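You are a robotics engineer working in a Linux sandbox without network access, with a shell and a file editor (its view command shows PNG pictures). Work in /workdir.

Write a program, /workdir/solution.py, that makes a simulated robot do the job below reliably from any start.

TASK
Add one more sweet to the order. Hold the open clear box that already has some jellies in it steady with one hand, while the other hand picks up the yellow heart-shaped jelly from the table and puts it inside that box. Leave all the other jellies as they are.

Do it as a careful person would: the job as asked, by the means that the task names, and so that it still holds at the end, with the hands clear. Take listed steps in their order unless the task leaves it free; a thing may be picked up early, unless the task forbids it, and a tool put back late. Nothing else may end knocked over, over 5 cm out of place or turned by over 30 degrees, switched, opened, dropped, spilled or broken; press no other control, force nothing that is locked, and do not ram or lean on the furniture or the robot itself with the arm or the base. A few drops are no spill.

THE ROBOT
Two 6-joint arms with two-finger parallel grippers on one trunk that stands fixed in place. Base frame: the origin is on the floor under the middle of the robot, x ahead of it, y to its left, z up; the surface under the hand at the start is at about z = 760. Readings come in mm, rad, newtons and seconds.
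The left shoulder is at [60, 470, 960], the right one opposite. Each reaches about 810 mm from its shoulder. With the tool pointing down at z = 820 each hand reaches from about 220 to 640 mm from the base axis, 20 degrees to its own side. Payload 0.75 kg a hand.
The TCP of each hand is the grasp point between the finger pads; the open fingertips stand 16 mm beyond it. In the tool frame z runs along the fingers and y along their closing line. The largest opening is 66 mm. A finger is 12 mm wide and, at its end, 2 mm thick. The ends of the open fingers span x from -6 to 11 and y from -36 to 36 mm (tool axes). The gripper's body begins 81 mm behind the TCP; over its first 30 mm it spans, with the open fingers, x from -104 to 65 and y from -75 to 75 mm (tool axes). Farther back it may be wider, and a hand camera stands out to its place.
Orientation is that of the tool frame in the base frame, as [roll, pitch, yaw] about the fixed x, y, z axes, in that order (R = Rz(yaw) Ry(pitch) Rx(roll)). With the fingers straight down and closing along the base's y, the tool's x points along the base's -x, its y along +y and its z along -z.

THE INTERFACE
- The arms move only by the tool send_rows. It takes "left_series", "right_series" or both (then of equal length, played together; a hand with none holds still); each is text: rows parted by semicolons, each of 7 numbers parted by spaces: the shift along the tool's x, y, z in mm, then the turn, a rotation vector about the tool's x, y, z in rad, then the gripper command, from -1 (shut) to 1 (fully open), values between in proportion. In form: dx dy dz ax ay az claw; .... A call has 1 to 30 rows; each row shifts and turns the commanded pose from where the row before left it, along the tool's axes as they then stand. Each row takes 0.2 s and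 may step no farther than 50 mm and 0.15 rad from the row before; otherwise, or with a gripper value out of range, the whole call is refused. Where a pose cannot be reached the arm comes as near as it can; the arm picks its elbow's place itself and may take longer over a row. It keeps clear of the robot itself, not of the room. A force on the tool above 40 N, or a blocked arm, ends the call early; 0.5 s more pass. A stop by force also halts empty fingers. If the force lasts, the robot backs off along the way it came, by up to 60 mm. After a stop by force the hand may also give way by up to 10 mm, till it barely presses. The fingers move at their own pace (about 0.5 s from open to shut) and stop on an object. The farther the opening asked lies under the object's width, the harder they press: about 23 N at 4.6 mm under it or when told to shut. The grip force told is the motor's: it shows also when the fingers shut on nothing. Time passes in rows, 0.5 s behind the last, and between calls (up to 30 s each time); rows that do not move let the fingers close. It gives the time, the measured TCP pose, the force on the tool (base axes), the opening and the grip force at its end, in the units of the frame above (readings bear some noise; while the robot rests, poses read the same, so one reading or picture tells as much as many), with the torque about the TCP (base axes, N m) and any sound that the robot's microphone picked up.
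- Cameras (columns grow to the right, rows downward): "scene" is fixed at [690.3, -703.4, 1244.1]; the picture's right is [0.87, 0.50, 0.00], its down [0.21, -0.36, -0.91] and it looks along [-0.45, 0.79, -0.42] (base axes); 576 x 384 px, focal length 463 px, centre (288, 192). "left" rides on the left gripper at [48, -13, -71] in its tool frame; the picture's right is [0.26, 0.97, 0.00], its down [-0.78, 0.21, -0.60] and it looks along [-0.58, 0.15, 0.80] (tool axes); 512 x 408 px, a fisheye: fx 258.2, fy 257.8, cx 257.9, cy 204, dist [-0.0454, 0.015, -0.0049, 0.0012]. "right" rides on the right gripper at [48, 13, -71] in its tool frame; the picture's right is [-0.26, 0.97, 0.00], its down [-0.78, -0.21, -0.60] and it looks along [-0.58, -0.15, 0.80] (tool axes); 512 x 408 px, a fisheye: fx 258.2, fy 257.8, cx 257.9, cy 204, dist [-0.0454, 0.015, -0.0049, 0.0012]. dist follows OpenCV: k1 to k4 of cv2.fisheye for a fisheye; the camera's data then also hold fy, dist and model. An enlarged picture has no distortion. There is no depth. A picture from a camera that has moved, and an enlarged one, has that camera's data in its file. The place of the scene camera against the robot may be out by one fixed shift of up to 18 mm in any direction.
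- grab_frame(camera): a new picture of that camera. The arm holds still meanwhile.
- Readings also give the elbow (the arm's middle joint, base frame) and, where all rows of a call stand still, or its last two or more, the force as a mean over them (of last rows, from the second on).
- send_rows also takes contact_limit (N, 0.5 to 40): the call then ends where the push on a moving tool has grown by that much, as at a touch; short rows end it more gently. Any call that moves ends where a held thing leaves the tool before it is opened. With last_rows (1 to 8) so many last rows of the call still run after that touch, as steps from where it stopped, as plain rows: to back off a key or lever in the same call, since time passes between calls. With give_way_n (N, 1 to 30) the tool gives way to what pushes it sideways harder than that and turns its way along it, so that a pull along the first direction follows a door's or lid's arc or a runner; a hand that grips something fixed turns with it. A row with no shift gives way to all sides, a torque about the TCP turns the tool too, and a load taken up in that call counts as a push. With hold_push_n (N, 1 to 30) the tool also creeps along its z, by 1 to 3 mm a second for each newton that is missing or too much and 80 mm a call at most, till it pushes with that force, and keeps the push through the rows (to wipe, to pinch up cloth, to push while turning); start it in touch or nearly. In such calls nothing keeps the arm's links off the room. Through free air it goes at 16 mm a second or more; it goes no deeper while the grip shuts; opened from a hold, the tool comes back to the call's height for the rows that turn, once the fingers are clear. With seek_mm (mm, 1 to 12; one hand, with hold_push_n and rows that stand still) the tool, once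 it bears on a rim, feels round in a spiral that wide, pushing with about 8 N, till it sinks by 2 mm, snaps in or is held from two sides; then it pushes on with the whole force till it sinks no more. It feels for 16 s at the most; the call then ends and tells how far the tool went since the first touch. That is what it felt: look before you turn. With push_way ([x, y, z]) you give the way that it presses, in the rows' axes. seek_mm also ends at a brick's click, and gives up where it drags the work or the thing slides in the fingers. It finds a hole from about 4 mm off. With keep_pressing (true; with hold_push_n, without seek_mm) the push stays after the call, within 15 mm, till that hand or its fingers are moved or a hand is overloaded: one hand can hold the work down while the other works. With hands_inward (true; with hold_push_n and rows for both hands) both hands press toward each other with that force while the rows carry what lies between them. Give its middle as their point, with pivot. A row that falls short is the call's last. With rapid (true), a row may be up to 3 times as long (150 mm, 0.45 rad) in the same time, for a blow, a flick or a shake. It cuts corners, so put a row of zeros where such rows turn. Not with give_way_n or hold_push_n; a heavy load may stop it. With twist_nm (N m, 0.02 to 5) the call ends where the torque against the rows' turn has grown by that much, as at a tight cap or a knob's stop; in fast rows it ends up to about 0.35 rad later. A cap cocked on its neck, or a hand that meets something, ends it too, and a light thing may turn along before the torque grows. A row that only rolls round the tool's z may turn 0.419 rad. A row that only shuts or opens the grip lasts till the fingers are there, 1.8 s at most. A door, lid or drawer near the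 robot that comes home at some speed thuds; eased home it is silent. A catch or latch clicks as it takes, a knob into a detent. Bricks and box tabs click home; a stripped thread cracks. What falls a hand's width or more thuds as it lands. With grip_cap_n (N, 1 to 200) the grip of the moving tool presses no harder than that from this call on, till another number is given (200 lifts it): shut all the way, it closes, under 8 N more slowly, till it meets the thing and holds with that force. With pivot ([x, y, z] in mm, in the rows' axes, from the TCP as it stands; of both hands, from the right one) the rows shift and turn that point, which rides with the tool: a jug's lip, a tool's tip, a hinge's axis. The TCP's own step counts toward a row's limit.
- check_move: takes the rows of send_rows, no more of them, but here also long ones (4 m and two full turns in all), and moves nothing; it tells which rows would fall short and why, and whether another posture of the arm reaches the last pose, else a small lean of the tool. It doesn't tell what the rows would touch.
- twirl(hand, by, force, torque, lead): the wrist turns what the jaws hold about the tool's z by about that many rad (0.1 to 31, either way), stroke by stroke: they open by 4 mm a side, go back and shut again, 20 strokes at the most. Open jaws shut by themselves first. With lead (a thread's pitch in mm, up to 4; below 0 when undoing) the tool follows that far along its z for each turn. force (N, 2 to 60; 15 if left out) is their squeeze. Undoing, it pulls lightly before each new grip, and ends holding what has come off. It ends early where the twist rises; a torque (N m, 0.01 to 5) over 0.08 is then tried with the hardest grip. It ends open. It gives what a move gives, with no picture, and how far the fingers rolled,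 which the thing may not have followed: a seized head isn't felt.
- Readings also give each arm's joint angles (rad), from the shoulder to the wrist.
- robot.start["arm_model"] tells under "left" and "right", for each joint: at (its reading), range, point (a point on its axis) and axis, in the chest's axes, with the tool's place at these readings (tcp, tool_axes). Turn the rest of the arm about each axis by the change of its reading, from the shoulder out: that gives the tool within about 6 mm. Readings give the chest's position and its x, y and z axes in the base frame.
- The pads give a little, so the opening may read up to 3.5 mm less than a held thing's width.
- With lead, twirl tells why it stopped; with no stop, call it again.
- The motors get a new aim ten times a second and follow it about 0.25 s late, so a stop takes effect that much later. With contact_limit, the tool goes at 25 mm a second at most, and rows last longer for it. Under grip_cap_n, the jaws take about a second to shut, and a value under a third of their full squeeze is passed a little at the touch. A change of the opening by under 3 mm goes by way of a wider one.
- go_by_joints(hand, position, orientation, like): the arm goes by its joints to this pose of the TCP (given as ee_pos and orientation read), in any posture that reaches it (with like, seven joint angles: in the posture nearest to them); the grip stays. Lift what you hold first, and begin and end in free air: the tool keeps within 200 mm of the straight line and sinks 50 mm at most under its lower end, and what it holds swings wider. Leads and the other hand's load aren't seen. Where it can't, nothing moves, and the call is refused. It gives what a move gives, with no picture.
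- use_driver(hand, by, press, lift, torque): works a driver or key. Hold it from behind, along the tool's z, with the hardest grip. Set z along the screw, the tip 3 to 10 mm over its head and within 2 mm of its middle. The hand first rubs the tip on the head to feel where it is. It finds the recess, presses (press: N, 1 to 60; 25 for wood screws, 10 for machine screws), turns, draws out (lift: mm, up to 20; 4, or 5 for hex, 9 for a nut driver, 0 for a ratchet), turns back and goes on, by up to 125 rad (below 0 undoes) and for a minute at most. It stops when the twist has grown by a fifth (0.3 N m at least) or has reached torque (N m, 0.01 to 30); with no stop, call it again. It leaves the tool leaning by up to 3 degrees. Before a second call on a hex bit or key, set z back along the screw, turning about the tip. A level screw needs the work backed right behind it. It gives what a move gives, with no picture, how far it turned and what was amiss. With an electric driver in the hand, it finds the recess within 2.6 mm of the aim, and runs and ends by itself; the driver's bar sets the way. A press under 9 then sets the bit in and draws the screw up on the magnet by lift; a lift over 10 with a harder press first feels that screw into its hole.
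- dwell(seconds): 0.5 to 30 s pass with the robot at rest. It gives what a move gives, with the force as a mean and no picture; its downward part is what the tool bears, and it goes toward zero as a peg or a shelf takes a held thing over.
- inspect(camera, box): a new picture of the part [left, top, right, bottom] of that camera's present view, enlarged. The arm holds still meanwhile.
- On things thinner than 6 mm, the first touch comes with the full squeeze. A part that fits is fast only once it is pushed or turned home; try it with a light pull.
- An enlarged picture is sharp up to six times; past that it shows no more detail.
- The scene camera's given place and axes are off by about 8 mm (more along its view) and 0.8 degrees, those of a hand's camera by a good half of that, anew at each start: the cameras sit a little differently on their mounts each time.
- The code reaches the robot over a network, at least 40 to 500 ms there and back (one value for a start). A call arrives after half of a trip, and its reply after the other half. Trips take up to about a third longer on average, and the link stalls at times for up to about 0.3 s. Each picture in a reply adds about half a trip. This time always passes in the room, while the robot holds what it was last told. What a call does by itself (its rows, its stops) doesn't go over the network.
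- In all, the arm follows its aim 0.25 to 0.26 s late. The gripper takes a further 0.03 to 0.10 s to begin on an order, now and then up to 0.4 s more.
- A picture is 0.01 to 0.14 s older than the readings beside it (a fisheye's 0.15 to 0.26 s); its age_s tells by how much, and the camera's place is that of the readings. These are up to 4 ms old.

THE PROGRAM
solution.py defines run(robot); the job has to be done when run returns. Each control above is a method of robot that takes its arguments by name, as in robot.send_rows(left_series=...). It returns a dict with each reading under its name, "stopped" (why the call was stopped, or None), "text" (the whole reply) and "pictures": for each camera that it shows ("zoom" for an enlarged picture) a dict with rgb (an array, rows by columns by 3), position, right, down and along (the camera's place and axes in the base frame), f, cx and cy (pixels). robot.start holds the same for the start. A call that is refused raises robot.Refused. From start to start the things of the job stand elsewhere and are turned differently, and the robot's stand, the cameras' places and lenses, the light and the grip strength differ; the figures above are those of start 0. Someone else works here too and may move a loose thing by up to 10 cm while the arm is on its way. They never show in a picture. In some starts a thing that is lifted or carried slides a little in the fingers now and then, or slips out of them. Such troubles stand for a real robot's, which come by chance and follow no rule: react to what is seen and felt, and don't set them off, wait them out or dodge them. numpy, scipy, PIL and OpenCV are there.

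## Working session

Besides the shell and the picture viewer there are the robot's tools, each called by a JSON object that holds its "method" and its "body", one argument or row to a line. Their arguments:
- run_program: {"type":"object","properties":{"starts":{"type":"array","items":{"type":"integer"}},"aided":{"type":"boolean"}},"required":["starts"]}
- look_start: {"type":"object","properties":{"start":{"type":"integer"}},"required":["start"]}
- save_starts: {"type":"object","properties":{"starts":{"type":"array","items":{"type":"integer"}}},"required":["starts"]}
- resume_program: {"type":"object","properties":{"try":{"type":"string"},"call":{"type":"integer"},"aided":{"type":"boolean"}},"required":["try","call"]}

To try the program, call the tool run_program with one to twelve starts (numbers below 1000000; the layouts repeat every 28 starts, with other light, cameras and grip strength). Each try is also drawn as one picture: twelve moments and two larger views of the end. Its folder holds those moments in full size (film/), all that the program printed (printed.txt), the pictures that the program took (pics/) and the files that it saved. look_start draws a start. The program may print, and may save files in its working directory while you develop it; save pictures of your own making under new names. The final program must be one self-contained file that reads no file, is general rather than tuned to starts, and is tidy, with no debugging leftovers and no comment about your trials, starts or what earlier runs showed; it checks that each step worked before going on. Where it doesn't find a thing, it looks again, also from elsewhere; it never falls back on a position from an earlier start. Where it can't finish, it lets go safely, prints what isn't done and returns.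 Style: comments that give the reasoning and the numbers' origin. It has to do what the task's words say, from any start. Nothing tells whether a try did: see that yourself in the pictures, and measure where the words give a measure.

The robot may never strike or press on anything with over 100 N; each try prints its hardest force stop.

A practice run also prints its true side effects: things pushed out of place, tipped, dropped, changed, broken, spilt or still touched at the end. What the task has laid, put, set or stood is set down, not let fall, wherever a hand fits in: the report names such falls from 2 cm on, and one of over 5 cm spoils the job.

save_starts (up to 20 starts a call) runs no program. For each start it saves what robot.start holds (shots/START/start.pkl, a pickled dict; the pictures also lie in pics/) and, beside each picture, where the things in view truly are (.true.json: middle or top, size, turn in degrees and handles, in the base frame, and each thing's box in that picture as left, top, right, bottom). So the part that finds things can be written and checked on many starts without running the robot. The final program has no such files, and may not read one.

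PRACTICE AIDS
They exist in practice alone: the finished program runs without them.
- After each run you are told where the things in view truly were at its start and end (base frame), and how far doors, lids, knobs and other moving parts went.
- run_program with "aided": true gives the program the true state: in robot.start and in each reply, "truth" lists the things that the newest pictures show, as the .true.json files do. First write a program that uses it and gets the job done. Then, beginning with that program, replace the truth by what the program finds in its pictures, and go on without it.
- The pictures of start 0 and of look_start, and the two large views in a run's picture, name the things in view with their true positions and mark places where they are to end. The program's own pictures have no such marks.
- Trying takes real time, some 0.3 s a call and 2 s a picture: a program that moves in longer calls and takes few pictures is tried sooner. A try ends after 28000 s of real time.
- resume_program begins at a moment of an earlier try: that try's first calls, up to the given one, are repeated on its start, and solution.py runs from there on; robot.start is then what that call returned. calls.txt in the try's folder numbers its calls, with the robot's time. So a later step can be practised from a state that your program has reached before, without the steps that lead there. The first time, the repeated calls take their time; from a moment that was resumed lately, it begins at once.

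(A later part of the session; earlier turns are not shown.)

```bash
cd /workdir && sed -n 1,560p solution.py
```

```text
"""Put the yellow heart jelly into the open order box while the other hand holds the box.

The right hand pinches a long wall of the box; the left hand takes the heart from the table
and sets it down on a free patch of the box's floor. The pose readings are off by degrees, so
each hand steers by its own camera: outlines of known size are fitted to the pictures, which
gives the place of a thing against that hand's fingertips. Units are mm, rad and N.
"""
import cv2
import numpy as np
from scipy import ndimage
from scipy.interpolate import CubicSpline
from scipy.optimize import least_squares
from scipy.spatial.transform import Rotation

TABLE = 760.0  # height of the table top, from the robot's description
UP = np.array([0.0, 0.0, 1.0])

# Shapes of the things, measured in calibrated pictures. A thing's place is (x, y, z, yaw) of
# the middle of its foot; the box's own x runs across it and its y along it.
RIM_OUTER = (92.0, 123.0, 32.5)  # half width, half length, corner radius
RIM_INNER = (87.0, 118.0, 35.0)
BOX_FOOT = (79.0, 110.0, 22.0)
RIM_TOP, RIM_SKIRT, FLOOR_TOP = 95.0, 86.0, 3.0  # heights over the table
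STACK_TOP = 48.0  # two jellies on each other, the highest that the box holds
LID_TOP = 112.0  # the lidded boxes, the tallest things on the table
HEART_RADIUS = CubicSpline(  # against the angle from the heart's point
    np.radians([0, 7, 15, 30, 50, 70, 90, 110, 130, 150, 165, 180]),
    [22.6, 21.3, 18.8, 16.8, 16.6, 18.1, 20.8, 22.5, 22.1, 19.9, 17.3, 15.2], bc_type="clamped")
FINGER = np.array([  # sections in tool axes: z, least and most x, least and most y from the pad
    [-72, -18, 20, 8, 31], [-54, -29, 28, 6, 31], [-42, -25, 27, 5, 31], [-30, -20, 17, 4, 28],
    [16, -3, 8, 0, 2]])


class Unfinished(Exception):
    """A step failed for good; the text says why."""


# ---------------------------------------------------------------- geometry

def turn(rotvec):
    return Rotation.from_rotvec(rotvec).as_matrix()


def length(vectors):
    return np.linalg.norm(vectors, axis=-1)


def unit(vectors):
    return vectors / (length(vectors)[..., None] + 1e-9)


def wrap(angle):
    return (angle + np.pi) % (2 * np.pi) - np.pi


def to_base(place, points):
    return np.asarray(points, float) @ turn(place[3] * UP).T + place[:3]


def to_local(place, points):
    return (points - place[:3]) @ turn(place[3] * UP)


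def lattice(half_x, half_y, step, z):
    """Points of a level grid round the origin, indexed [y, x] like a picture."""
    x, y = np.meshgrid(*(np.arange(-half, half + 0.1, step) for half in (half_x, half_y)))
    return np.stack([x, y, np.full_like(x, z)], -1)


def box_ring(shape, z):
    """Points round a rounded rectangle, anticlockwise; on the box about 6 mm apart."""
    half_x, half_y, radius = shape
    arc = (np.arange(8) + 0.5) * np.pi / 16
    quarter = np.r_[half_x + 1j * (half_y - radius) * (np.arange(14) + 0.5) / 14,
                    half_x - radius + 1j * (half_y - radius) + radius * np.exp(1j * arc),
                    (half_x - radius) * (np.arange(9, 0, -1) - 0.5) / 9 + 1j * half_y]
    half = np.r_[quarter, -quarter[::-1].conj()]
    loop = np.r_[half, -half]
    return np.c_[loop.real, loop.imag, np.full(len(loop), z)]


def heart_ring(z, inset):
    """Points round the heart, anticlockwise, with its point along x."""
    angle = np.radians(np.arange(-178, 180, 4))
    radius = HEART_RADIUS(abs(angle)) - inset
    return np.c_[radius * np.cos(angle), radius * np.sin(angle), np.full(len(angle), z)]


def finger_points(gap, side):
    """Points along the four long edges of one wedge-shaped finger, in tool axes."""
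    z = np.linspace(16, -72, 17)
    rear, front, pad, back = (np.interp(z, FINGER[:, 0], column) for column in FINGER.T[1:])
    edges = [np.c_[x, side * (gap / 2 + y), z] for x in (rear, front) for y in (pad, back)]
    return np.stack(edges, 1)


# ---------------------------------------------------------------- pictures

def blur(image, sigma):
    return cv2.GaussianBlur(image.astype(np.float32), (0, 0), sigma)


def disc(radius):
    return cv2.getStructuringElement(cv2.MORPH_ELLIPSE, (2 * radius + 1, 2 * radius + 1))


def patches(mask, radius):
    """What is left of a mask without the parts too thin for a disc of this radius."""
    return cv2.morphologyEx(mask.astype(np.uint8), cv2.MORPH_OPEN, disc(radius), borderValue=0) > 0


def gradient(image):
    """The slope of an image as complex numbers; none where it is unseen."""
    down, right = np.gradient(image, axis=(0, 1))
    return np.nan_to_num(right + 1j * down)


class View:
    """A picture of a hand's camera, placed by that arm's corrected readings."""

    def __init__(self, picture, arm):
        self.lens = picture
        self.rgb = blur(np.asarray(picture["rgb"]), 0.8)  # takes out the grain
        axes = np.array([picture["right"], picture["down"], picture["along"]], float).T
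        self.axes = Rotation.from_matrix(axes).as_matrix()
        self.origin = picture["position"] + arm.read_axes @ arm.mount
        self.wrist, self.tilt = arm.wrist, arm.tilt
        # The room doesn't show outside a fisheye's circle, nor behind the fingers and their load.
        hidden = np.zeros(self.rgb.shape[:2], np.uint8)
        if "dist" in picture:
            row, column = np.indices(hidden.shape)
            hidden[np.hypot(column - picture["cx"], row - picture["cy"]) > picture["f"]] = 1
        pieces = [] if arm.load is None else [arm.load]
        for side in (-1, 1):
            sections = finger_points(arm.gap, side)
            pieces.extend(np.hstack([sections[:-1], sections[1:]]))
        for piece in pieces:
            pixels = self.project(piece @ arm.read_axes.T + arm.read_tcp, np.zeros(3))
            cv2.fillConvexPoly(hidden, cv2.convexHull(pixels.astype(np.int32)), 1)
        self.hidden = cv2.dilate(hidden, disc(4)) > 0

    def project(self, points, tilt=None):
        """The pixels of points in the base frame, were the hand so tilted against its readings."""
        tilt = self.tilt if tilt is None else tilt
        ray = ((points - self.wrist) @ turn(tilt) + self.wrist - self.origin) @ self.axes
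        lens, off = self.lens, length(ray[..., :2]) + 1e-9
        if "dist" in lens:
            angle = np.arctan2(off, ray[..., 2])
            scale = angle * np.polyval([*lens["dist"][::-1], 1], angle ** 2) / off
        else:
            scale = 1 / np.maximum(ray[..., 2], 0.2 * off)
        focal = [lens["f"], lens.get("fy", lens["f"])]
        return ray[..., :2] * scale[..., None] * focal + [lens["cx"], lens["cy"]]

    def sample(self, image, pixels):
        """The image's values at a 2-D array of pixels; NaN where the room isn't seen."""
        image = image.astype(np.float32)
        image[self.hidden] = np.nan
        return cv2.remap(image, pixels.astype(np.float32), None, cv2.INTER_LINEAR,
                         borderValue=[np.nan] * 4)

    def colours(self, grid, tilt=None):
        """The colours seen at a grid of points: a top view, true to scale at the grid's height."""
        return self.sample(self.rgb, self.project(grid, tilt))

    def silhouette(self, rings, place, tilt=None):
        """Pixels and outward normals of a thing's outline: the envelope of a few level rings."""
        pixels = self.project(to_base(place, rings), tilt)
        along = unit(np.roll(pixels[0], -1, 0) - np.roll(pixels[0], 1, 0))
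        normals = np.c_[-along[:, 1], along[:, 0]]
        outermost = (pixels * normals).sum(2).argmax(0)
        return pixels[outermost, np.arange(len(normals))], normals


def snap(view, image, contrast, outline, guess, spread, windows, noise):
    """Fit an outline to the edges of an image, searching ever narrower windows (pixels).

    outline(x) gives pixels and normals. contrast(inside, outside) rates an edge; from 1 on it
    counts. spread is the uncertainty of the guess and noise that of an edge. Returns x, the
    share of the outline that is in view, and the share of that which lies on an edge.
    """
    x = np.array(guess, float)
    for window in windows:
        pixels, normals = outline(x)
        steps = np.arange(-window - 1, window + 1.1, 0.25)
        profile = view.sample(image, pixels[:, None] + steps[:, None] * normals[:, None])
        strength = contrast(profile[:, :-8], profile[:, 8:])  # across two pixels
        seen = np.isfinite(strength[:, strength.shape[1] // 2])
        strength = np.nan_to_num(strength)
        found = seen & (strength.max(1) > 1)
        edges = pixels + steps[4:-4][strength.argmax(1), None] * normals

        def misses(y):
            return ((outline(y)[0] - edges) * normals).sum(1)[found] / noise

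        def residuals(y):
            miss, soft = misses(y), max(0.5, window / noise / 4)  # stray edges: Cauchy loss
            return np.r_[np.sign(miss) * soft * np.sqrt(np.log1p((miss / soft) ** 2)),
                         (y - guess) / spread]

        x = least_squares(residuals, x, x_scale=spread, max_nfev=12).x
    return x, seen.mean(), (abs(misses(x)) < 0.5).sum() / max(seen.sum(), 1)


def best_matches(top, grid, faint, ring, yaws, count, weight=1.0):
    """The places where a ring best follows the edges of a top view (rows, columns, channels).

    Squaring a complex slope makes it blind to the edge's sign. Edges well over the strength
    `faint` all count alike, so that a few harsh ones can't outvote a whole outline.
    """
    squares = (gradient(top) ** 2).sum(2)
    field = squares / (np.sqrt(abs(squares)) + faint) ** 2
    parts = [(part, blur(part(field), 1.2)) for part in (np.real, np.imag)]
    loop = (ring[:, 0] + 1j * ring[:, 1]) / (grid[0, 1, 0] - grid[0, 0, 0])
    normals = 1j * (np.roll(loop, -1) - np.roll(loop, 1))
    half = int(abs(loop).max()) + 1
    scores = np.zeros((len(yaws), *field.shape))
    for score, spin in zip(scores, np.exp(1j * yaws)):
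        cells = np.round(loop * spin) + half * (1 + 1j)
        kernel = np.zeros((2 * half + 1, 2 * half + 1), complex)
        np.add.at(kernel, (cells.imag.astype(int), cells.real.astype(int)),
                  (normals / abs(normals) * spin) ** 2)
        for part, image in parts:
            score += cv2.filter2D(image, -1, part(kernel).copy(), borderType=cv2.BORDER_CONSTANT)
    scores *= weight
    highest = ndimage.maximum_filter(scores, (5, 9, 9), mode="wrap")
    peaks = np.argwhere((scores == highest) & (scores > 0))
    peaks = peaks[np.argsort(-scores[tuple(peaks.T)])[:count]]
    return [np.array([*grid[row, column, :2], TABLE, yaws[k]]) for k, row, column in peaks]


def calibrate_mount(arm, picture):
    """(shift, agreement): the camera's shift on its mount, from where it sees the fingertips."""
    view = View(picture, arm)
    view.hidden[:] = False
    # Outer edge, end and inner edge of a fingertip, with y counted from its pad.
    edges = np.array([[[7.5, 1.6, 16], [11.6, 10.4, -4]], [[-2.5, 0, 16], [7.5, 0, 16]],
                      [[-14.1, 3, -20], [-2.5, 0, 16]]]) + [0, arm.gap / 2, 0]
    edges = np.vstack([edges, edges[:, ::-1] * [1, -1, 1]])
    share = np.linspace(0.15, 0.85, 10)[:, None, None]
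    points = edges[:, 0] + share * (edges[:, 1] - edges[:, 0])

    def outline(shift):
        pixels = view.project((points - shift) @ arm.read_axes.T + arm.read_tcp, np.zeros(3))
        along = unit(np.gradient(pixels, axis=0)).reshape(-1, 2)
        return pixels.reshape(-1, 2), np.c_[along[:, 1], -along[:, 0]]

    def contrast(inside, outside):  # the fingers are dark
        return (outside - inside) * (inside < 130) / 8

    # Started from several sides, one of the fits keeps off the edges in the background.
    guesses = np.vstack([np.zeros(3), 6 * np.eye(3), -6 * np.eye(3)])
    fits = [snap(view, view.rgb.max(2), contrast, outline, guess, np.full(3, 15.0),
                 (25, 15, 8, 4, 3), 4.0) for guess in guesses]
    shift, _, agreement = max(fits, key=lambda fit: fit[2])
    return shift, agreement


# ---------------------------------------------------------------- the box

BOX_RINGS = np.array([box_ring(RIM_OUTER, RIM_TOP - 0.5), box_ring(RIM_OUTER, RIM_SKIRT),
                      box_ring(BOX_FOOT, 1.0)])
FLOOR_STEP = 2
FLOOR_GRID = lattice(80, 110, FLOOR_STEP, 12.0)  # at half a jelly's height


def fit_rim(view, guess, rough):
    """(place, tilt, agreement) from the box's rim, or None. The box stands level, so its rim
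    also shows the tilt of the hand against its readings."""
    def outline(x):
        return view.silhouette(BOX_RINGS, x[:4], [x[4], x[5], 0])

    def contrast(inside, outside):  # the milky rim is bluer than the cloth round it
        return (inside - outside) * (inside > 100) / 12

    # A first fit allows the 6 degrees that readings may be off; later ones only their drift.
    spread = np.array([25, 25, 6, 0.15, 0.06, 0.06] if rough else [3, 3, 3, 0.02, 0.02, 0.02])
    windows = (16, 12, 8, 5, 3, 3) if rough else (20, 12, 6, 3, 3)
    x, seen, agreement = snap(view, view.rgb[..., 2], contrast, outline,
                              np.r_[guess, view.tilt[:2]], spread, windows, 2.0)
    # An outline that has caught only two of the four walls agrees by about a half.
    if agreement < 0.55 or seen < (0.5 if rough else 0.12):
        return None
    return x[:4], np.r_[x[4:], 0], agreement


def floor_picture(view, box, tilt=None):
    return view.colours(to_base(box, FLOOR_GRID), tilt)


def hue_slope(top):
    """How fast the colour changes, whatever the brightness."""
    shade = np.log(top + 20)
    return length(gradient(shade - shade.mean(2, keepdims=True)))


def bare_floor(top):
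    """The free cells between the picker's end of the box and the first jellies. The floor is
    smooth, where jellies are coloured, ribbed and over 24 mm wide."""
    seen = np.isfinite(top[..., 0])
    rough = hue_slope(top) + 0.5 * length(gradient(np.log(top + 20)))
    # Jellies fill a third of the picture, so its roughest cells tell the camera's contrast.
    # Faint edges count only beside strong ones, as the cloth's print shows through the floor.
    rough /= np.percentile(rough[seen], 85)
    marks = (rough > 0.35) & (ndimage.maximum_filter(rough, 7) > 0.75)
    smooth = cv2.morphologyEx(marks.astype(np.uint8), cv2.MORPH_CLOSE, disc(2)) == 0
    labels, _ = ndimage.label(smooth)
    wide = np.bincount(labels.ravel()) * FLOOR_STEP ** 2 > 1500  # more than a jelly's top
    free = seen & ~patches(~(smooth & wide[labels]), 6)
    return np.minimum.accumulate(free[::-1])[::-1]


def changed_area(before, now):
    """The most mm2 whose colour differs between two floor pictures, in any square of the heart's
    size. Brightness counts only a fifth, so that shadows don't; the two may be a cell apart."""
    shades = np.log([before + 20, now + 20])
    before, now = shades - 0.8 * shades.mean(3, keepdims=True)
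    now -= np.nanmedian(now - before, (0, 1))
    change = np.min([length(now - np.roll(before, (down, right), (0, 1)))
                     for down in (-1, 0, 1) for right in (-1, 0, 1)], 0)
    changed = (change > 0.1) & (FLOOR_GRID[..., 1] > -60)  # the holding hand shows at the far end
    return ndimage.uniform_filter(changed * 42.0 ** 2, 42 // FLOOR_STEP, mode="constant").max()


def find_box(view, expected=None):
    """Search a view for the open box; with an expected place, only near it and so turned."""
    grid = lattice(400, 500, 4, 0.0) + [*view.origin[:2], TABLE + RIM_TOP]
    yaws, allowed = np.radians(np.arange(0, 180, 5)), abs(grid[..., 1]) < 400  # between the arms
    if expected is not None:
        yaws = expected[3] + np.radians(np.arange(-20, 21, 5))
        allowed = length(grid[..., :2] - expected[:2]) < 100
    blue = view.colours(grid)[..., 2:]
    fits = [fit_rim(view, guess, rough=True)
            for guess in best_matches(blue, grid, 10, BOX_RINGS[0], yaws, 5, allowed)]
    for box, tilt, agreement in sorted(filter(None, fits), key=lambda fit: -fit[2]):
        # Jellies mottle some 0.4 of the open box's floor; a lid of one colour leaves under 0.25.
        floor = floor_picture(view, box, tilt)
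        if (hue_slope(floor) > 0.025).sum() > 0.28 * np.isfinite(floor[..., 0]).sum():
            return box, tilt, agreement
    return None


# ---------------------------------------------------------------- the heart

def heart_features(rgb):
    """Two channels that outline the heart. Its yellow top and its pale lower layers are alike
    in the first, and far from the green cloth; the shading tells it from yellow print."""
    red, green, blue = np.moveaxis(rgb + 10, -1, 0)
    return np.stack([np.log((red + 0.4 * blue) / green), 0.4 * np.log(red + green)], -1)


def yellow(rgb):
    red, green, blue = np.moveaxis(rgb, -1, 0)
    return (red > 0.88 * green) & (red < 1.5 * green) & (blue < 0.75 * green)


def lilac(rgb):
    red, green, blue = np.moveaxis(rgb, -1, 0)
    return (np.minimum(red, blue) > 1.02 * green) & (red < 1.25 * blue)


def white(rgb):
    return rgb.min(-1) > np.maximum(0.75 * rgb.max(-1), 110)


class FlatHeart:
    """The heart lying on a face. It is narrowest, 38 mm, with one pad on a flat flank and one on
    the opposite lobe; a grip is the middle between the pads and the tool's yaw, in its axes."""
    rings = np.array([heart_ring(1.0, 0.0), heart_ring(15.3, 1.25), heart_ring(19.9, 2.55)])
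    grips = [(np.array([-0.8, y, 11.0]), np.radians(yaw))
             for y, yaw in ((-2.9, 135), (2.9, -135), (-2.9, -45), (2.9, 45))]
    yaws = np.radians(np.arange(0, 360, 15))

    def __init__(self, either_face):
        self.either_face = either_face  # whether the white underside may be up

    def candidates(self, view, allowed):
        """Likely places in a wide view; allowed(points) says where to consider."""
        grid = lattice(300, 300, 2, 12.0) + [*view.origin[:2], TABLE]
        top = view.colours(grid)
        share = blur(yellow(top) | (white(top) & self.either_face), 4)
        places = []
        for place in best_matches(heart_features(top), grid, 0.04, self.rings[0], self.yaws, 40,
                                  weight=allowed(grid) * share * (share > 0.3)):
            if all(length(place[:2] - other[:2]) > 30 for other in places):
                places.append(place)
        return places[:4]

    def fit(self, view, guess):
        """The place of a heart within 30 mm of the guess in a close view, or None."""
        grid = lattice(52, 52, 1, 12.0) + guess[:3]
        features = heart_features(view.rgb)
        per_mm = view.lens["f"] / length(view.origin - guess[:3])
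        top = view.sample(blur(features, per_mm / 3), view.project(grid))

        def outline(place):
            return view.silhouette(self.rings, place)

        def contrast(inside, outside):
            return length(inside - outside) / 0.035

        matches = best_matches(top, grid, 0.03, self.rings[0], self.yaws, 4)
        fits = [snap(view, features, contrast, outline, np.array([x, y, guess[2], yaw]),
                     np.array([5, 5, 3, 0.3]), per_mm * np.array([4, 3, 2, 2]), 1.3 * per_mm)
                for x, y, _, yaw in [guess, *matches]]
        place, seen, agreement = max(fits, key=lambda fit: fit[1] * fit[2])
        # The heart's outline agrees by 0.7 and more, print on the cloth by 0.5 at most.
        return place if seen > 0.7 and agreement > 0.6 else None


class StandingHeart:
    """The heart on its edge, as it may land after a slip, with its faces toward its own x. From
    above, its lilac middle layer is then a stripe some 35 mm long, beside the yellow one. It is
    gripped by its faces, as the camera then looks along the stripe."""
    rings = np.array([box_ring((10, 20, 3), z) for z in (1.0, 30.0)])
    grips = [(11 * UP, yaw) for yaw in np.radians([90, -90])]
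    height = 28.0  # of the stripe, on average

    def stripes(self, view, middle, radius):
        """(place, width) of each lilac stripe of about that length which a view shows whole."""
        grid = lattice(radius, radius, 1, self.height) + middle
        top = view.colours(grid)
        labels, _ = ndimage.label(patches(lilac(top), 1))
        cut_off = labels[~ndimage.binary_erosion(np.isfinite(top[..., 0]), iterations=2)]
        for label in np.setdiff1d(np.flatnonzero(np.bincount(labels.ravel()) > 80), [0, *cut_off]):
            points = grid[labels == label][:, :2]
            variances, directions = np.linalg.eigh(np.cov(points.T))
            width, extent = np.sqrt(12 * variances)  # the sides of a rectangle so spread
            if width < 22 and 18 < extent < 55:
                yield np.r_[points.mean(0), middle[2], np.arctan2(*directions[::-1, 0])], width

    def candidates(self, view, allowed):
        for place, width in self.stripes(view, [*view.origin[:2], TABLE], 250):
            beside = to_base(place, lattice(1, 12, 2, self.height) * [width / 2 + 3, 1, 1])
            if allowed(place[:3]) and yellow(view.colours(beside)).mean(0).max() > 0.5:
                yield place

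    def fit(self, view, guess):
        for place, _ in self.stripes(view, guess[:3], 60):
            if length(place[:2] - guess[:2]) < 25:
                place[3] = guess[3] + wrap(2 * (place[3] - guess[3])) / 2  # either way round
                return place
        return None


# ---------------------------------------------------------------- the arms

HAND_LENGTH = 200.0  # wrist to TCP, from the arm model
OPEN = 66.0
# Shoulder to wrist is 606 mm at full stretch. Beyond about 590 the elbow's friction reads as
# a force near the 40 N at which the robot stops, so farther places are reached by leaning.
REACH = 588.0
# The wrist bends by 126 degrees and rolls by 175 either way; 12 are left for corrections.
BEND_RANGE, ROLL_RANGE = np.radians([114, 163])
# Half the angle by which friction lets each joint trail its aim, taken on the low side.
SLACK = np.radians([0.1, 0.8, 0.25, 0.0, 0.1, 0.0])


def pointing_down(yaw):
    return turn(yaw * UP) @ np.diag([-1.0, 1.0, -1.0])


def corner(side, other_side, opposite):
    """The angle between two sides of a triangle."""
    cosine = (side ** 2 + other_side ** 2 - opposite ** 2) / (2 * side * other_side)
    return np.arccos(np.clip(cosine, -1, 1))


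def lean_into_reach(axes, to_shoulder, from_wrist, reach):
    """Lean tool axes toward the shoulder, about a point on the tool's axis that lies
    `from_wrist` ahead of the wrist, by just as much as brings the wrist within reach."""
    allowed = corner(length(to_shoulder), from_wrist, reach)
    lean = np.maximum(np.arccos(-(unit(to_shoulder) @ axes[:, 2])) - allowed, 0)
    return turn(unit(np.cross(to_shoulder, axes[:, 2])) * lean[..., None]) @ axes


class Arm:
    """One arm with its camera. Poses given to it and told by it are corrected ones: the
    readings, turned about the wrist by the tilt that its pictures of the box have shown."""

    def __init__(self, robot, side):
        self.robot, self.side = robot, side
        joints = np.array(robot.start["arm_model"][side]["point"]) + robot.start["chest position"]
        self.shoulder = joints[1]
        self.upper, self.fore = length(np.diff(joints[[1, 3, 5]], axis=0))
        self.mount, self.tilt = np.zeros(3), np.zeros(3)
        self.box = None  # the box's place as this arm sees it
        self.load = None  # points of the heart in tool axes, from a grip until the fingers open
        self.opening, self.reach = OPEN, REACH
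        self.read(robot.start)
        self.reset_aim()

    def read(self, reply):
        self.read_tcp = np.array(reply[self.side + "_ee_pos"], float)
        self.read_axes = Rotation.from_euler("xyz", reply[self.side + "_orientation"]).as_matrix()
        self.wrist = self.read_tcp - HAND_LENGTH * self.read_axes[:, 2]
        self.gap = reply[self.side + "_finger_gap"]

    def reset_aim(self):
        """Take the commanded pose to be the measured one, as the robot does after a stop."""
        self.aim, self.slack = self.angles(self.read_tcp, self.read_axes), np.zeros(6)

    @property
    def axes(self):
        return turn(self.tilt) @ self.read_axes

    @property
    def tcp(self):
        return self.wrist + HAND_LENGTH * self.axes[:, 2]

    def angles(self, tcp, axes):
        """Waist, shoulder (from upright), elbow (from straight) and the three wrist angles."""
        x, y, z = wrist = tcp - HAND_LENGTH * axes[:, 2] - self.shoulder
        waist = np.arctan2(y, x)
        shoulder = np.arctan2(np.hypot(x, y), z) - corner(self.upper, length(wrist), self.fore)
        elbow = np.pi - corner(self.upper, self.fore, length(wrist))
        forearm = Rotation.from_euler("ZY", [waist, shoulder + elbow])
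        hand = forearm.inv() * Rotation.from_matrix(axes)
        return np.r_[waist, shoulder, elbow, hand.as_euler("ZYZ")]

    def pose(self, angles):
        """The TCP and the tool axes at these angles."""
        upper_arm = Rotation.from_euler("ZY", angles[:2])
        forearm = upper_arm * Rotation.from_euler("Y", angles[2])
        axes = (forearm * Rotation.from_euler("ZYZ", angles[3:])).as_matrix()
        wrist = self.shoulder + upper_arm.apply(self.upper * UP) + forearm.apply(self.fore * UP)
        return wrist + HAND_LENGTH * axes[:, 2], axes

    def reaching(self, point, axes, ahead=0.0):
        """The pose nearest to these axes that has the point `ahead` of the TCP."""
        # Near full stretch a few mm of reach take a big swing of the elbow, which upsets the
        # height. So there the lean makes up the difference, and the elbow only turns slightly
        # along with the shoulder: that way the two joints' friction cancels in the force read.
        climb = (point - self.tcp - ahead * self.axes[:, 2])[2]
        reach = length(self.wrist - self.shoulder) + 0.02 * climb
        reach = reach if -6 < reach - self.reach < 3 else self.reach
        axes = lean_into_reach(axes, self.shoulder - point, HAND_LENGTH + ahead, reach)
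        return point - ahead * axes[:, 2], axes

    def send(self, rows, **options):
        """Play rows of shift and turn; tells whether they ran as told."""
        claw = 2 * self.opening / OPEN - 1
        for first in range(0, len(rows), 30):
            series = ";".join(" ".join("%.5f" % value for value in (*row, claw))
                              for row in rows[first:first + 30])
            reply = self.robot.send_rows(**{self.side + "_series": series}, **options)
            self.read(reply)
            if reply["stopped"] or "out of reach" in reply["text"]:
                self.reset_aim()
                self.reach = max(self.reach - 3, REACH - 12)  # in case it was the elbow's friction
                return False
        return True

    def move(self, tcp, axes, pace):
        """One straight move, `pace` mm a row. A joint that reverses is first sent through its
        slack; else it would stand still while the others swing the hand off its line."""
        read_axes = turn(self.tilt).T @ axes
        way = tcp + HAND_LENGTH * (read_axes - axes)[:, 2] - self.read_tcp
        start = self.angles(self.read_tcp, self.read_axes)
        swing = self.angles(self.read_tcp + way, read_axes) - start
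```

```bash
cd /workdir && sed -n 560,1090p solution.py
```

```text
        swing = self.angles(self.read_tcp + way, read_axes) - start
        count = 1 + int(max(length(way) / pace, abs(swing).sum() / 0.09))  # of 0.15 rad allowed
        rows, last = [], start
        for share in np.arange(1, count + 1) / count:
            now = self.angles(self.read_tcp + share * way, self.pose(start + share * swing)[1])
            slack = np.clip(self.slack + 6 * (now - last), -SLACK, SLACK)
            aim = self.aim + now - last + slack - self.slack
            (old_tcp, old_axes), (new_tcp, new_axes) = self.pose(self.aim), self.pose(aim)
            rows.append([*(new_tcp - old_tcp) @ old_axes,
                         *Rotation.from_matrix(old_axes.T @ new_axes).as_rotvec()])
            self.aim, self.slack, last = aim, slack, now
        return self.send(rows + [np.zeros(6)] * 2)  # pictures are up to 0.26 s old: come to rest

    def go(self, tcp, axes, pace=20.0, tolerance=8.0):
        """Move, and make up what the soft joints fall short by; False if the robot stopped it."""
        for _ in range(3):
            if not self.move(tcp, axes, pace):
                return False
            if length(self.tcp - tcp) < tolerance:
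                break
        return True

    def hover(self, point, yaw, distance):
        """Point at something from this far above, as near to the yaw as the wrist can roll."""
        x, y, _ = point - self.shoulder
        yaw = np.clip(yaw, np.arctan2(y, x) - ROLL_RANGE, np.arctan2(y, x) + ROLL_RANGE)
        self.go(*self.reaching(np.array(point), pointing_down(yaw), distance), tolerance=20)

    def approach(self, tcp, axes, rise):
        """One stage of a way down, `rise` over its end: the lower, the slower and more exact.
        The joints stick and slip by some 3 mm, so a smaller miss isn't worth correcting."""
        return self.go(tcp, axes, pace=6 + rise / 12, tolerance=4.5 + rise / 20)

    def rise_to(self, height):
        """Go straight up; nothing may move sideways until this has worked."""
        for _ in range(6):
            if self.tcp[2] > height - 10:
                return
            self.go(*self.reaching(np.r_[self.tcp[:2], height], self.axes), pace=12)
        raise Unfinished(f"the {self.side} hand can't rise")

    def set_fingers(self, opening, **options):
        self.opening = opening
        if opening > 0:
            self.load = None
        self.send([np.zeros(6)] * 6, **options)  # under a force cap they take a good second

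    def picture(self):
        return self.robot.grab_frame(camera=self.side)["pictures"][self.side]

    def look(self):
        return View(self.picture(), self)

    def look_closely(self, view, point, radius):
        """An enlarged view round a point; `view` is a wide one from the present pose."""
        height, width = view.hidden.shape
        half = min(view.lens["f"] * radius / length(view.origin - point), 150)
        column, row = np.clip(view.project(point), half, [width - half, height - half])
        frame = [int(column - half), int(row - half), int(column + half), int(row + half)]
        return View(self.robot.inspect(camera=self.side, box=frame)["pictures"]["zoom"], self)


# ---------------------------------------------------------------- where the hand fits

GRIP_DEPTH = 12.0  # the heart's middle beyond the TCP: the fingertips end 7 mm over the table
RELEASE_GAP = 46.0  # frees the heart by 4 mm a side


def hand_points(gap):
    """Points on the fingers and the underside of the gripper, in tool axes."""
    faces = [(2.5, 0, 20, 76, -73),  # middle x, y, half sizes, z: the fingers' rail,
             (56, -13, 12, 12, -70),  # the hand's camera,
             (-30, 0, 8, 12, -87), (-86, 0, 24, 24, -97)]  # a bracket and what it carries
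    parts = [finger_points(gap, -1), finger_points(gap, 1)]
    parts += [lattice(half_x, half_y, 8, z) + [x, y, 0] for x, y, half_x, half_y, z in faces]
    return np.vstack([part.reshape(-1, 3) for part in parts])


def held_points(lie, heart, tcp, axes):
    """The heart's points in tool axes, once the closing fingers have centred it."""
    points = (to_base(heart, lie.rings[:, ::5].reshape(-1, 3)) - tcp) @ axes
    return points - [0, (points[:, 1].min() + points[:, 1].max()) / 2, 0]


def beyond_wall(points):
    """How far points (box axes) lie outside the box's sloping inner wall; inside is negative."""
    half_x, half_y, radius = (np.interp(points[..., 2], [0, RIM_TOP], sizes)
                              for sizes in zip(BOX_FOOT, RIM_INNER))
    x, y = abs(points[..., 0]) - half_x + radius, abs(points[..., 1]) - half_y + radius
    return np.hypot(np.maximum(x, 0), np.maximum(y, 0)) + np.minimum(np.maximum(x, y), 0) - radius


def distance_to(taken, grid, points):
    """Level distance from points to the cells of a grid that are taken; inside is negative."""
    step = grid[0, 1, 0] - grid[0, 0, 0]
    if not taken.any():
        return np.full(points.shape[:-1], 1000.0)
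    distance = np.where(taken, 0.5 - ndimage.distance_transform_edt(taken),
                        ndimage.distance_transform_edt(~taken) - 0.5)
    column, row, _ = np.moveaxis((points - grid[0, 0]) / step, -1, 0)
    return step * ndimage.map_coordinates(distance, [row, column], order=1, mode="nearest")


def plan_setting_down(free, shoulder, reach, heart):
    """The best tool pose for letting go, in box axes: (point GRIP_DEPTH ahead, axes, clearance).
    `heart` holds the heart's points in tool axes.

    The fingers close across the box with the camera away from the shoulder, as that is the
    only way that the hand can lean toward the shoulder without its camera meeting the rim.
    """
    body = np.vstack([heart, hand_points(RELEASE_GAP)]) - GRIP_DEPTH * UP
    fingers = body[:, 2] > -80
    spots = FLOOR_GRID[:, ::2].reshape(-1, 3)
    spots = spots[(distance_to(~free, FLOOR_GRID, spots) > 12) & (beyond_wall(spots) < -20)]
    if not len(spots):
        raise Unfinished("the box has no free floor for it")
    plans = []
    for drop in (2, 5, 8, 11):  # the heart's lowest point over the floor as the fingers open
        for yaw, roll in np.radians([(yaw, roll) for yaw in (86, 90, 94) for roll in (-8, 0, 8)]):
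            upright = pointing_down(yaw) @ turn([roll, 0, 0])
            middles = spots.copy()
            for _ in range(2):  # a leaning heart hangs lower, which in turn changes the lean
                axes = lean_into_reach(upright, shoulder - middles, HAND_LENGTH + GRIP_DEPTH, reach)
                middles[:, 2] = FLOOR_TOP + drop - (axes[:, 2] @ body[:len(heart)].T).min(1)
            points = middles[:, None] + body @ axes.transpose(0, 2, 1)
            # The wall counts as 30 mm thick, so that it can't pass between the hand's points.
            wall = np.maximum(abs(beyond_wall(points) - 15) - 15, points[..., 2] - RIM_TOP - 1)
            low = points[:, points[..., 2].min(0) < STACK_TOP + 20]
            jellies = np.maximum(distance_to(~free, FLOOR_GRID, low), low[..., 2] - STACK_TOP)
            jellies[:, len(heart):] -= 3  # a finger could topple a stack: it keeps farther off
            rooms = np.array([wall[:, fingers].min(1), wall[:, ~fingers].min(1), jellies.min(1)])
            # The hand is steered to about 3 mm. Less room than that is worth a few mm of drop.
            risk = np.exp(-rooms / 3).sum(0) + 0.12 * drop + 0.5 * abs(roll)
            best = risk.argmin()
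            plans.append((risk[best], middles[best], axes[best], rooms[:, best].min()))
    return min(plans, key=lambda plan: plan[0])[1:]


def tall_things(views, grid):
    """The cells of a grid at rim height that may be taken: no view shows cloth behind them.
    Boxes are milky, cloth has little blue; nearer to the robot than all cloth, the table ends."""
    clear = np.zeros(grid.shape[:2], bool)
    for view in views:
        top = view.colours(grid)
        cloth = top[..., 2] < 0.65 * top.max(2)
        clear |= cloth | (grid[..., 0] < grid[0, cloth.any(0).argmax(), 0])
    return cv2.morphologyEx((~clear).astype(np.uint8), cv2.MORPH_OPEN, disc(6)) > 0


def plan_grip(arm, lie, heart, views):
    """(point, tool axes, clearance) of the best grip, in the heart's axes. First the hand must
    keep off the boxes; next the heart should jut out little on the camera's side, where the
    jellies will be; last, the wrist should be rolled the way that it will be over the box."""
    grid = lattice(160, 160, 4, RIM_TOP) + [*heart[:2], TABLE]
    tall = tall_things(views, grid) | (beyond_wall(to_local(arm.box, grid)) < 10)
    steps = 8 * np.vstack([np.eye(3), -np.eye(3)])
    away = distance_to(tall, grid, heart[:3] + steps) @ steps
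    grips = []
    for lean in np.radians([0, 10, 20]):  # the hand leans away from a box only where it has to
        for point, yaw in lie.grips:
            axes = turn(lean * unit(np.cross(UP, away))) @ pointing_down(heart[3] + yaw)
            point = point + OPEN / 2 * abs(axes[2, 1]) * UP  # keeps the lower tip off the table
            tcp, reached = arm.reaching(to_base(heart, point), axes, GRIP_DEPTH)
            *_, bend, roll = arm.angles(tcp, reached)
            if bend < BEND_RANGE and abs(roll) < ROLL_RANGE:
                points = tcp + hand_points(OPEN) @ reached.T
                above = points[:, 2] - heart[2] - LID_TOP
                room = np.maximum(distance_to(tall, grid, points), above).min()
                jut = held_points(lie, heart, tcp, reached)[:, 0].max()
                merit = min(room, 20) + min(room, 0) - jut + roll
                grips.append((merit, point, turn(-heart[3] * UP) @ axes, room))
        _, point, axes, room = max(grips, key=lambda grip: grip[0])
        if room > 0:
            break
    return point, axes, room


# ---------------------------------------------------------------- the job

CLEAR = TABLE + 160  # TCP height at which fingers and heart pass 25 mm over every box
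BOX_GRIP, HEART_GRIP = 15, 4  # N: firm on the wall, gentle on the jelly


class Job:
    def __init__(self, robot):
        self.robot = robot
        self.picker, self.holder = Arm(robot, "left"), Arm(robot, "right")
        self.home = None  # the holder's pose when it first took hold of the box
        self.free = None  # free cells of the box's floor before the heart goes in
        self.before = None  # how that floor looked from the picker
        self.spot = None  # the heart's middle and the tool axes for setting it down, in box axes
        self.taken = None  # the picker's pose when it last gripped the heart
        self.lost = None  # the picker's place when the heart last left it

    def calibrate(self):
        """Find each camera's place on its mount. Where the fingertips show badly, as against
        the dark floor, hold them over the table instead."""
        for arm in (self.picker, self.holder):
            fits = [calibrate_mount(arm, self.robot.start["pictures"][arm.side])]
            for x, yaw in ((400, 0.0), (330, 0.0), (420, 0.8), (420, -0.8)):
                if fits[-1][1] < 0.85:
                    arm.rise_to(CLEAR)
                    arm.hover([x, arm.shoulder[1] / 2, TABLE], yaw, 240)
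                    fits.append(calibrate_mount(arm, arm.picture()))
            arm.mount, agreement = max(fits, key=lambda fit: fit[1])
            if agreement < 0.6:
                raise Unfinished(f"the {arm.side} camera doesn't show its fingertips")

    # ---- finding the box

    def accept_box(self, arm, view, fit):
        """Take a fit of the rim as this arm's knowledge, with the box's y toward the picker."""
        box, tilt, _ = fit
        if to_local(box, self.picker.shoulder)[1] < 0:
            box[3] += np.pi
        box[3] = wrap(box[3])
        arm.box = box
        arm.tilt = view.tilt = tilt

    def track_box(self, arm):
        """Fit the rim again from the present pose; False if the box is no longer there."""
        view = arm.look()
        fit = fit_rim(view, arm.box, rough=False)
        if fit is None or length(fit[0][:3] - arm.box[:3]) > 15:
            return False
        self.accept_box(arm, view, fit)
        return True

    def view_box(self, arm, side):
        """Look at the whole box from above, between the fingers, with the camera over the box's
        end on this side (1: toward the picker). Gives the view, or None."""
        for distance in (210, 180, 240):
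            point = to_base(arm.box, [0, 20 * side, RIM_TOP])
            arm.hover(point, arm.box[3] - np.pi + side * np.pi / 2, distance)
            view = arm.look()
            fit = find_box(view, arm.box)
            if fit is not None:
                self.accept_box(arm, view, fit)
                if fit[2] > 0.68:  # from here the rim agrees by about 0.8
                    return view
        return None

    def search_box(self):
        """Find the box with the holding hand: from where it is, then from posts over the table."""
        arm = self.holder
        for post in (None, (400, -150), (450, -300), (450, -50), (330, -250)):
            if post is not None:
                arm.hover([*post, TABLE], 0.0, 330)
            view = arm.look()
            fit = find_box(view)
            if fit is not None:
                self.accept_box(arm, view, fit)
                view = self.view_box(arm, 1)
                if view is not None:
                    return view
        raise Unfinished("the open box wasn't found")

    # ---- holding the box

    def hold_pose(self, rise):
        """Astride the long wall on the holder's side, well away from the picker's end, with the
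        fingertips 20 mm under the rim."""
        arm = self.holder
        side = np.sign(to_local(arm.box, arm.shoulder)[0])
        point = to_base(arm.box, [side * (RIM_INNER[0] + 1), -55, RIM_TOP - 4 + rise])
        return arm.reaching(point, pointing_down(arm.box[3] - np.pi / 2))

    def hold_box(self):
        """See to it that the wall is pinched, looking again at each stage of the way down."""
        arm = self.holder
        if self.box_is_held():
            return
        self.stand_by(self.picker)
        for _ in range(4):
            if arm.opening < OPEN:
                arm.set_fingers(OPEN)
            arm.rise_to(CLEAR)
            view = self.search_box()
            self.free = bare_floor(floor_picture(view, arm.box))
            if all(arm.approach(*self.hold_pose(rise), rise) and self.track_box(arm)
                   for rise in (130, 65, 30, 0)):
                arm.set_fingers(20)
                arm.set_fingers(0, grip_cap_n=BOX_GRIP)
                if self.box_is_held():
                    self.home = self.home or (arm.tcp, arm.axes)
                    self.bear_down()
                    return
        raise Unfinished("the box's wall couldn't be gripped")

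    def box_is_held(self):
        """The rim keeps the shut fingers about 8 mm apart."""
        if self.holder.opening > 0:
            return False
        self.holder.read(self.robot.dwell(seconds=0.5))
        return 3 < self.holder.gap < 14

    def bear_down(self):
        """A soft arm creeps on the way it last went, so end by easing the box onto the table."""
        self.holder.move(self.holder.tcp - 2 * UP, self.holder.axes, pace=1)

    def slide_box(self, goal):
        """Slide the held box over the table at 40 mm/s; slower, it judders and jellies creep."""
        tcp, axes = self.home
        if self.holder.go(np.r_[goal[:2], tcp[2]], axes, pace=8):
            self.bear_down()
        elif self.box_is_held():
            raise Unfinished("the box doesn't slide")
        self.hold_box()

    def return_box(self):
        """Slide the box back to its place, if it has been drawn nearer."""
        for _ in range(3):
            if self.home is None or length(self.holder.tcp - self.home[0]) < 15:
                return
            self.hold_box()
            self.slide_box(self.home[0])
        raise Unfinished("it doesn't follow the hand")

    # ---- the room in the box

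    def view_floor(self):
        view = self.view_box(self.picker, -1)
        if view is None:
            raise Unfinished("the picking hand doesn't see the box")
        return floor_picture(view, self.picker.box)

    def survey_floor(self):
        """Look into the box with the picking hand, and see that it can get at the free floor."""
        self.picker.box = self.holder.box.copy()
        point, yaw = FlatHeart.grips[0]
        heart = held_points(FlatHeart, np.zeros(4), point + GRIP_DEPTH * UP, pointing_down(yaw))
        for _ in range(3):
            self.before = self.view_floor()
            self.free |= bare_floor(self.before)
            if self.plan_spot(heart) > -2:  # the clearances are taken some mm on the safe side
                return
            self.draw_box_nearer(heart)
        raise Unfinished("the free part of the box is out of reach")

    def plan_spot(self, heart, shift=0.0):
        """Choose the spot for the heart (its points in tool axes), were the box so shifted;
        gives the clearance there."""
        arm = self.picker
        shoulder = to_local(arm.box, arm.shoulder - shift)
        *self.spot, room = plan_setting_down(self.free, shoulder, arm.reach - 1, heart)
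        return room

    def draw_box_nearer(self, heart):
        """Far off, the picker leans too much to get down to the floor: slide the box toward it,
        by as little as gives a millimetre of clearance."""
        arm = self.picker
        way = unit((arm.shoulder - arm.box[:3]) * [1, 1, 0])
        shift = way * max(range(15, 170, 15),
                          key=lambda far: min(self.plan_spot(heart, far * way), 1) - far / 50)
        self.slide_box(self.holder.tcp + shift)
        arm.box[:3] += shift
        self.plan_spot(heart)

    def heart_in_box(self):
        """Flat, the heart covers 1200 mm2 of the floor; on its edge, about half of that."""
        return changed_area(self.before, self.view_floor()) > 300

    # ---- taking the heart

    def on_table(self, points):
        """Places outside the order box that the picker can get at."""
        outside = beyond_wall(to_local(self.picker.box, points)) > 8
        return outside & (length((points - self.picker.shoulder)[..., :2]) < 700)

    def search_heart(self):
        """Scan the picker's side of the table from posts about a view's width apart, then from
        them again with the camera turned: (the heart's lie, its place, the views) or None."""
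        arm, views = self.picker, []
        posts = [(400, 150), (330, 60), (430, 280), (520, 150), (300, 250), (560, 330)]
        lies = [FlatHeart(either_face=False)]
        if self.lost is not None:  # it has fallen there, and may lie any way up
            posts.insert(0, self.lost[:2])
            lies = [FlatHeart(either_face=True), StandingHeart()]
        for yaw in arm.box[3] - np.radians([270, 180]):
            for post in posts:
                arm.hover([*post, TABLE], yaw, 260)
                view = arm.look()
                views.append(view)
                for lie in lies:
                    for guess in lie.candidates(view, self.on_table):
                        heart = lie.fit(arm.look_closely(view, guess[:3] + 12 * UP, 60), guess)
                        if heart is not None:
                            return lie, heart, views
        return None

    def pick_heart(self, lie, heart, views):
        """One go at taking the heart. It may be moved meanwhile, so look at each stage."""
        arm = self.picker
        # Two more views, from other sides, show how near the boxes stand to it.
        for shift, yaw in (([40, -30, 0], -2.0), ([0, 0, 0], -0.6)):
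            arm.hover(heart[:3] + shift, yaw, 230)
            views.append(arm.look())
        point, axes, room = plan_grip(arm, lie, heart, views)
        if room < -12:  # more than the margin that the boxes are given
            return False
        for rise in (140, 60, 25, 0):
            above = to_base(heart, point - rise * axes[:, 2])
            goal = arm.reaching(above, turn(heart[3] * UP) @ axes, GRIP_DEPTH)
            seen = lie.fit(arm.look(), heart) if arm.approach(*goal, rise) else None
            # From farther off a place is known less well; beyond these bounds it has changed.
            if (seen is None or length(seen[:3] - heart[:3]) > 6 + rise / 5
                    or abs(wrap(seen[3] - heart[3])) > 0.25 + rise / 500):
                return False
            heart = seen
        off = (to_base(heart, point) - arm.tcp) @ arm.axes - GRIP_DEPTH * UP
        if np.any(abs(off) > [5, 7, 5]):  # about half a pad's width
            return False
        self.taken = arm.tcp, arm.axes
        arm.load = held_points(lie, heart, *self.taken)
        arm.set_fingers(0, grip_cap_n=HEART_GRIP)
        return self.heart_is_held()

    def heart_is_held(self):
        """Told to shut, the fingers stay apart by the heart's width or thickness."""
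        return self.picker.opening == 0 and 5 < self.picker.gap < 45

    # ---- setting it down

    def spot_pose(self, rise):
        """The pose with the heart this high over its spot. The way in slants by a third of the
        lean, which shares the room gained higher up between the rim and the jellies."""
        arm = self.picker
        middle, axes = self.spot
        point = to_base(arm.box, middle + rise * unit(2 * UP - axes[:, 2]))
        return arm.reaching(point, turn(arm.box[3] * UP) @ axes, GRIP_DEPTH)

    def lower_heart(self):
        """Carry the heart over the rim and down to its spot; tells whether it is there."""
        arm = self.picker
        for rise in (135, 100, 65, 30, 0):
            if not (arm.approach(*self.spot_pose(rise), rise) and self.heart_is_held()):
                return False
            # Deep in the box the camera loses the rim; until then the box has to be in sight.
            in_sight = rise > 50 and self.track_box(arm)
            if rise > 80 and not in_sight:
                return False
        return length(self.spot_pose(0)[0] - arm.tcp) < 7

    def set_heart_down(self):
        """Put the held heart on the box's floor; False if it is lost on the way."""
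        arm = self.picker
        for attempt in range(5):
            arm.rise_to(CLEAR)
            arm.set_fingers(0)  # had it slipped out, they would now shut fully
            if not self.heart_is_held():
                return False
            self.hold_box()
            if attempt > 0:
                self.view_box(arm, -1)  # the box may stand elsewhere by now
            if self.plan_spot(arm.load) < -4:
                self.draw_box_nearer(arm.load)
            if self.lower_heart():
                arm.set_fingers(RELEASE_GAP)
                away = turn(arm.box[3] * UP) @ [0, -6, 50]  # up, and a little off the near wall
                arm.go(*arm.reaching(arm.tcp + away, arm.axes), pace=6, tolerance=20)
                return True
        raise Unfinished("it couldn't be lowered to the box's floor")

    def put_heart_in(self):
        """Find, take and set down the heart; start over where it is moved or slips."""
        arm = self.picker
        for _ in range(8):
            found = self.search_heart()
            if found is None:
                if self.lost is None or not self.heart_in_box():
                    raise Unfinished("it wasn't found on the table")
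                print("The heart is in the box, but it slipped from the fingers and fell there.")
                return
            picked = self.pick_heart(*found)
            set_down = picked and self.set_heart_down()
            if picked:
                self.lost = arm.tcp
            else:
                arm.set_fingers(OPEN)
            arm.rise_to(CLEAR)
            arm.opening, arm.load = OPEN, None  # the fingers open on their way
            if set_down and self.heart_in_box():
                return
        raise Unfinished("it couldn't be picked up and carried over")

    def put_heart_back(self):
        """If the heart is still in the hand, set it down where it was taken from."""
        arm = self.picker
        if self.heart_is_held():
            tcp, axes = self.taken
            arm.rise_to(CLEAR)
            for rise in (140, 40, 2):
                arm.approach(tcp + rise * UP, axes, rise)
            if arm.tcp[2] > tcp[2] + 15:
                raise Unfinished("the hand can't get down to the table")
            arm.set_fingers(OPEN)

    # ---- the whole

    def stand_by(self, arm):
        """Rise and wait on the arm's own side."""
        arm.rise_to(CLEAR)
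        arm.hover([340, arm.shoulder[1] / 2, TABLE], 0.0, 270)

    def release_box(self):
        self.holder.set_fingers(RELEASE_GAP)
        self.stand_by(self.holder)

    def work(self):
        self.calibrate()
        self.hold_box()
        self.survey_floor()
        self.put_heart_in()


def run(robot):
    job = Job(robot)
    # The steps after the first leave things safe and tidy, however that one has ended.
    for step, undone in ((job.work, "the heart is not in the box"),
                         (job.put_heart_back, "the heart is still in the hand"),
                         (lambda: job.stand_by(job.picker), "the picking hand is not clear"),
                         (job.return_box, "the box is not back in its place"),
                         (job.release_box, "the holding hand is not clear")):
        try:
            step()
        except Exception as trouble:  # whatever it is, the hands still have to let go
            print(f"Not done: {undone}, because {trouble}.")
```

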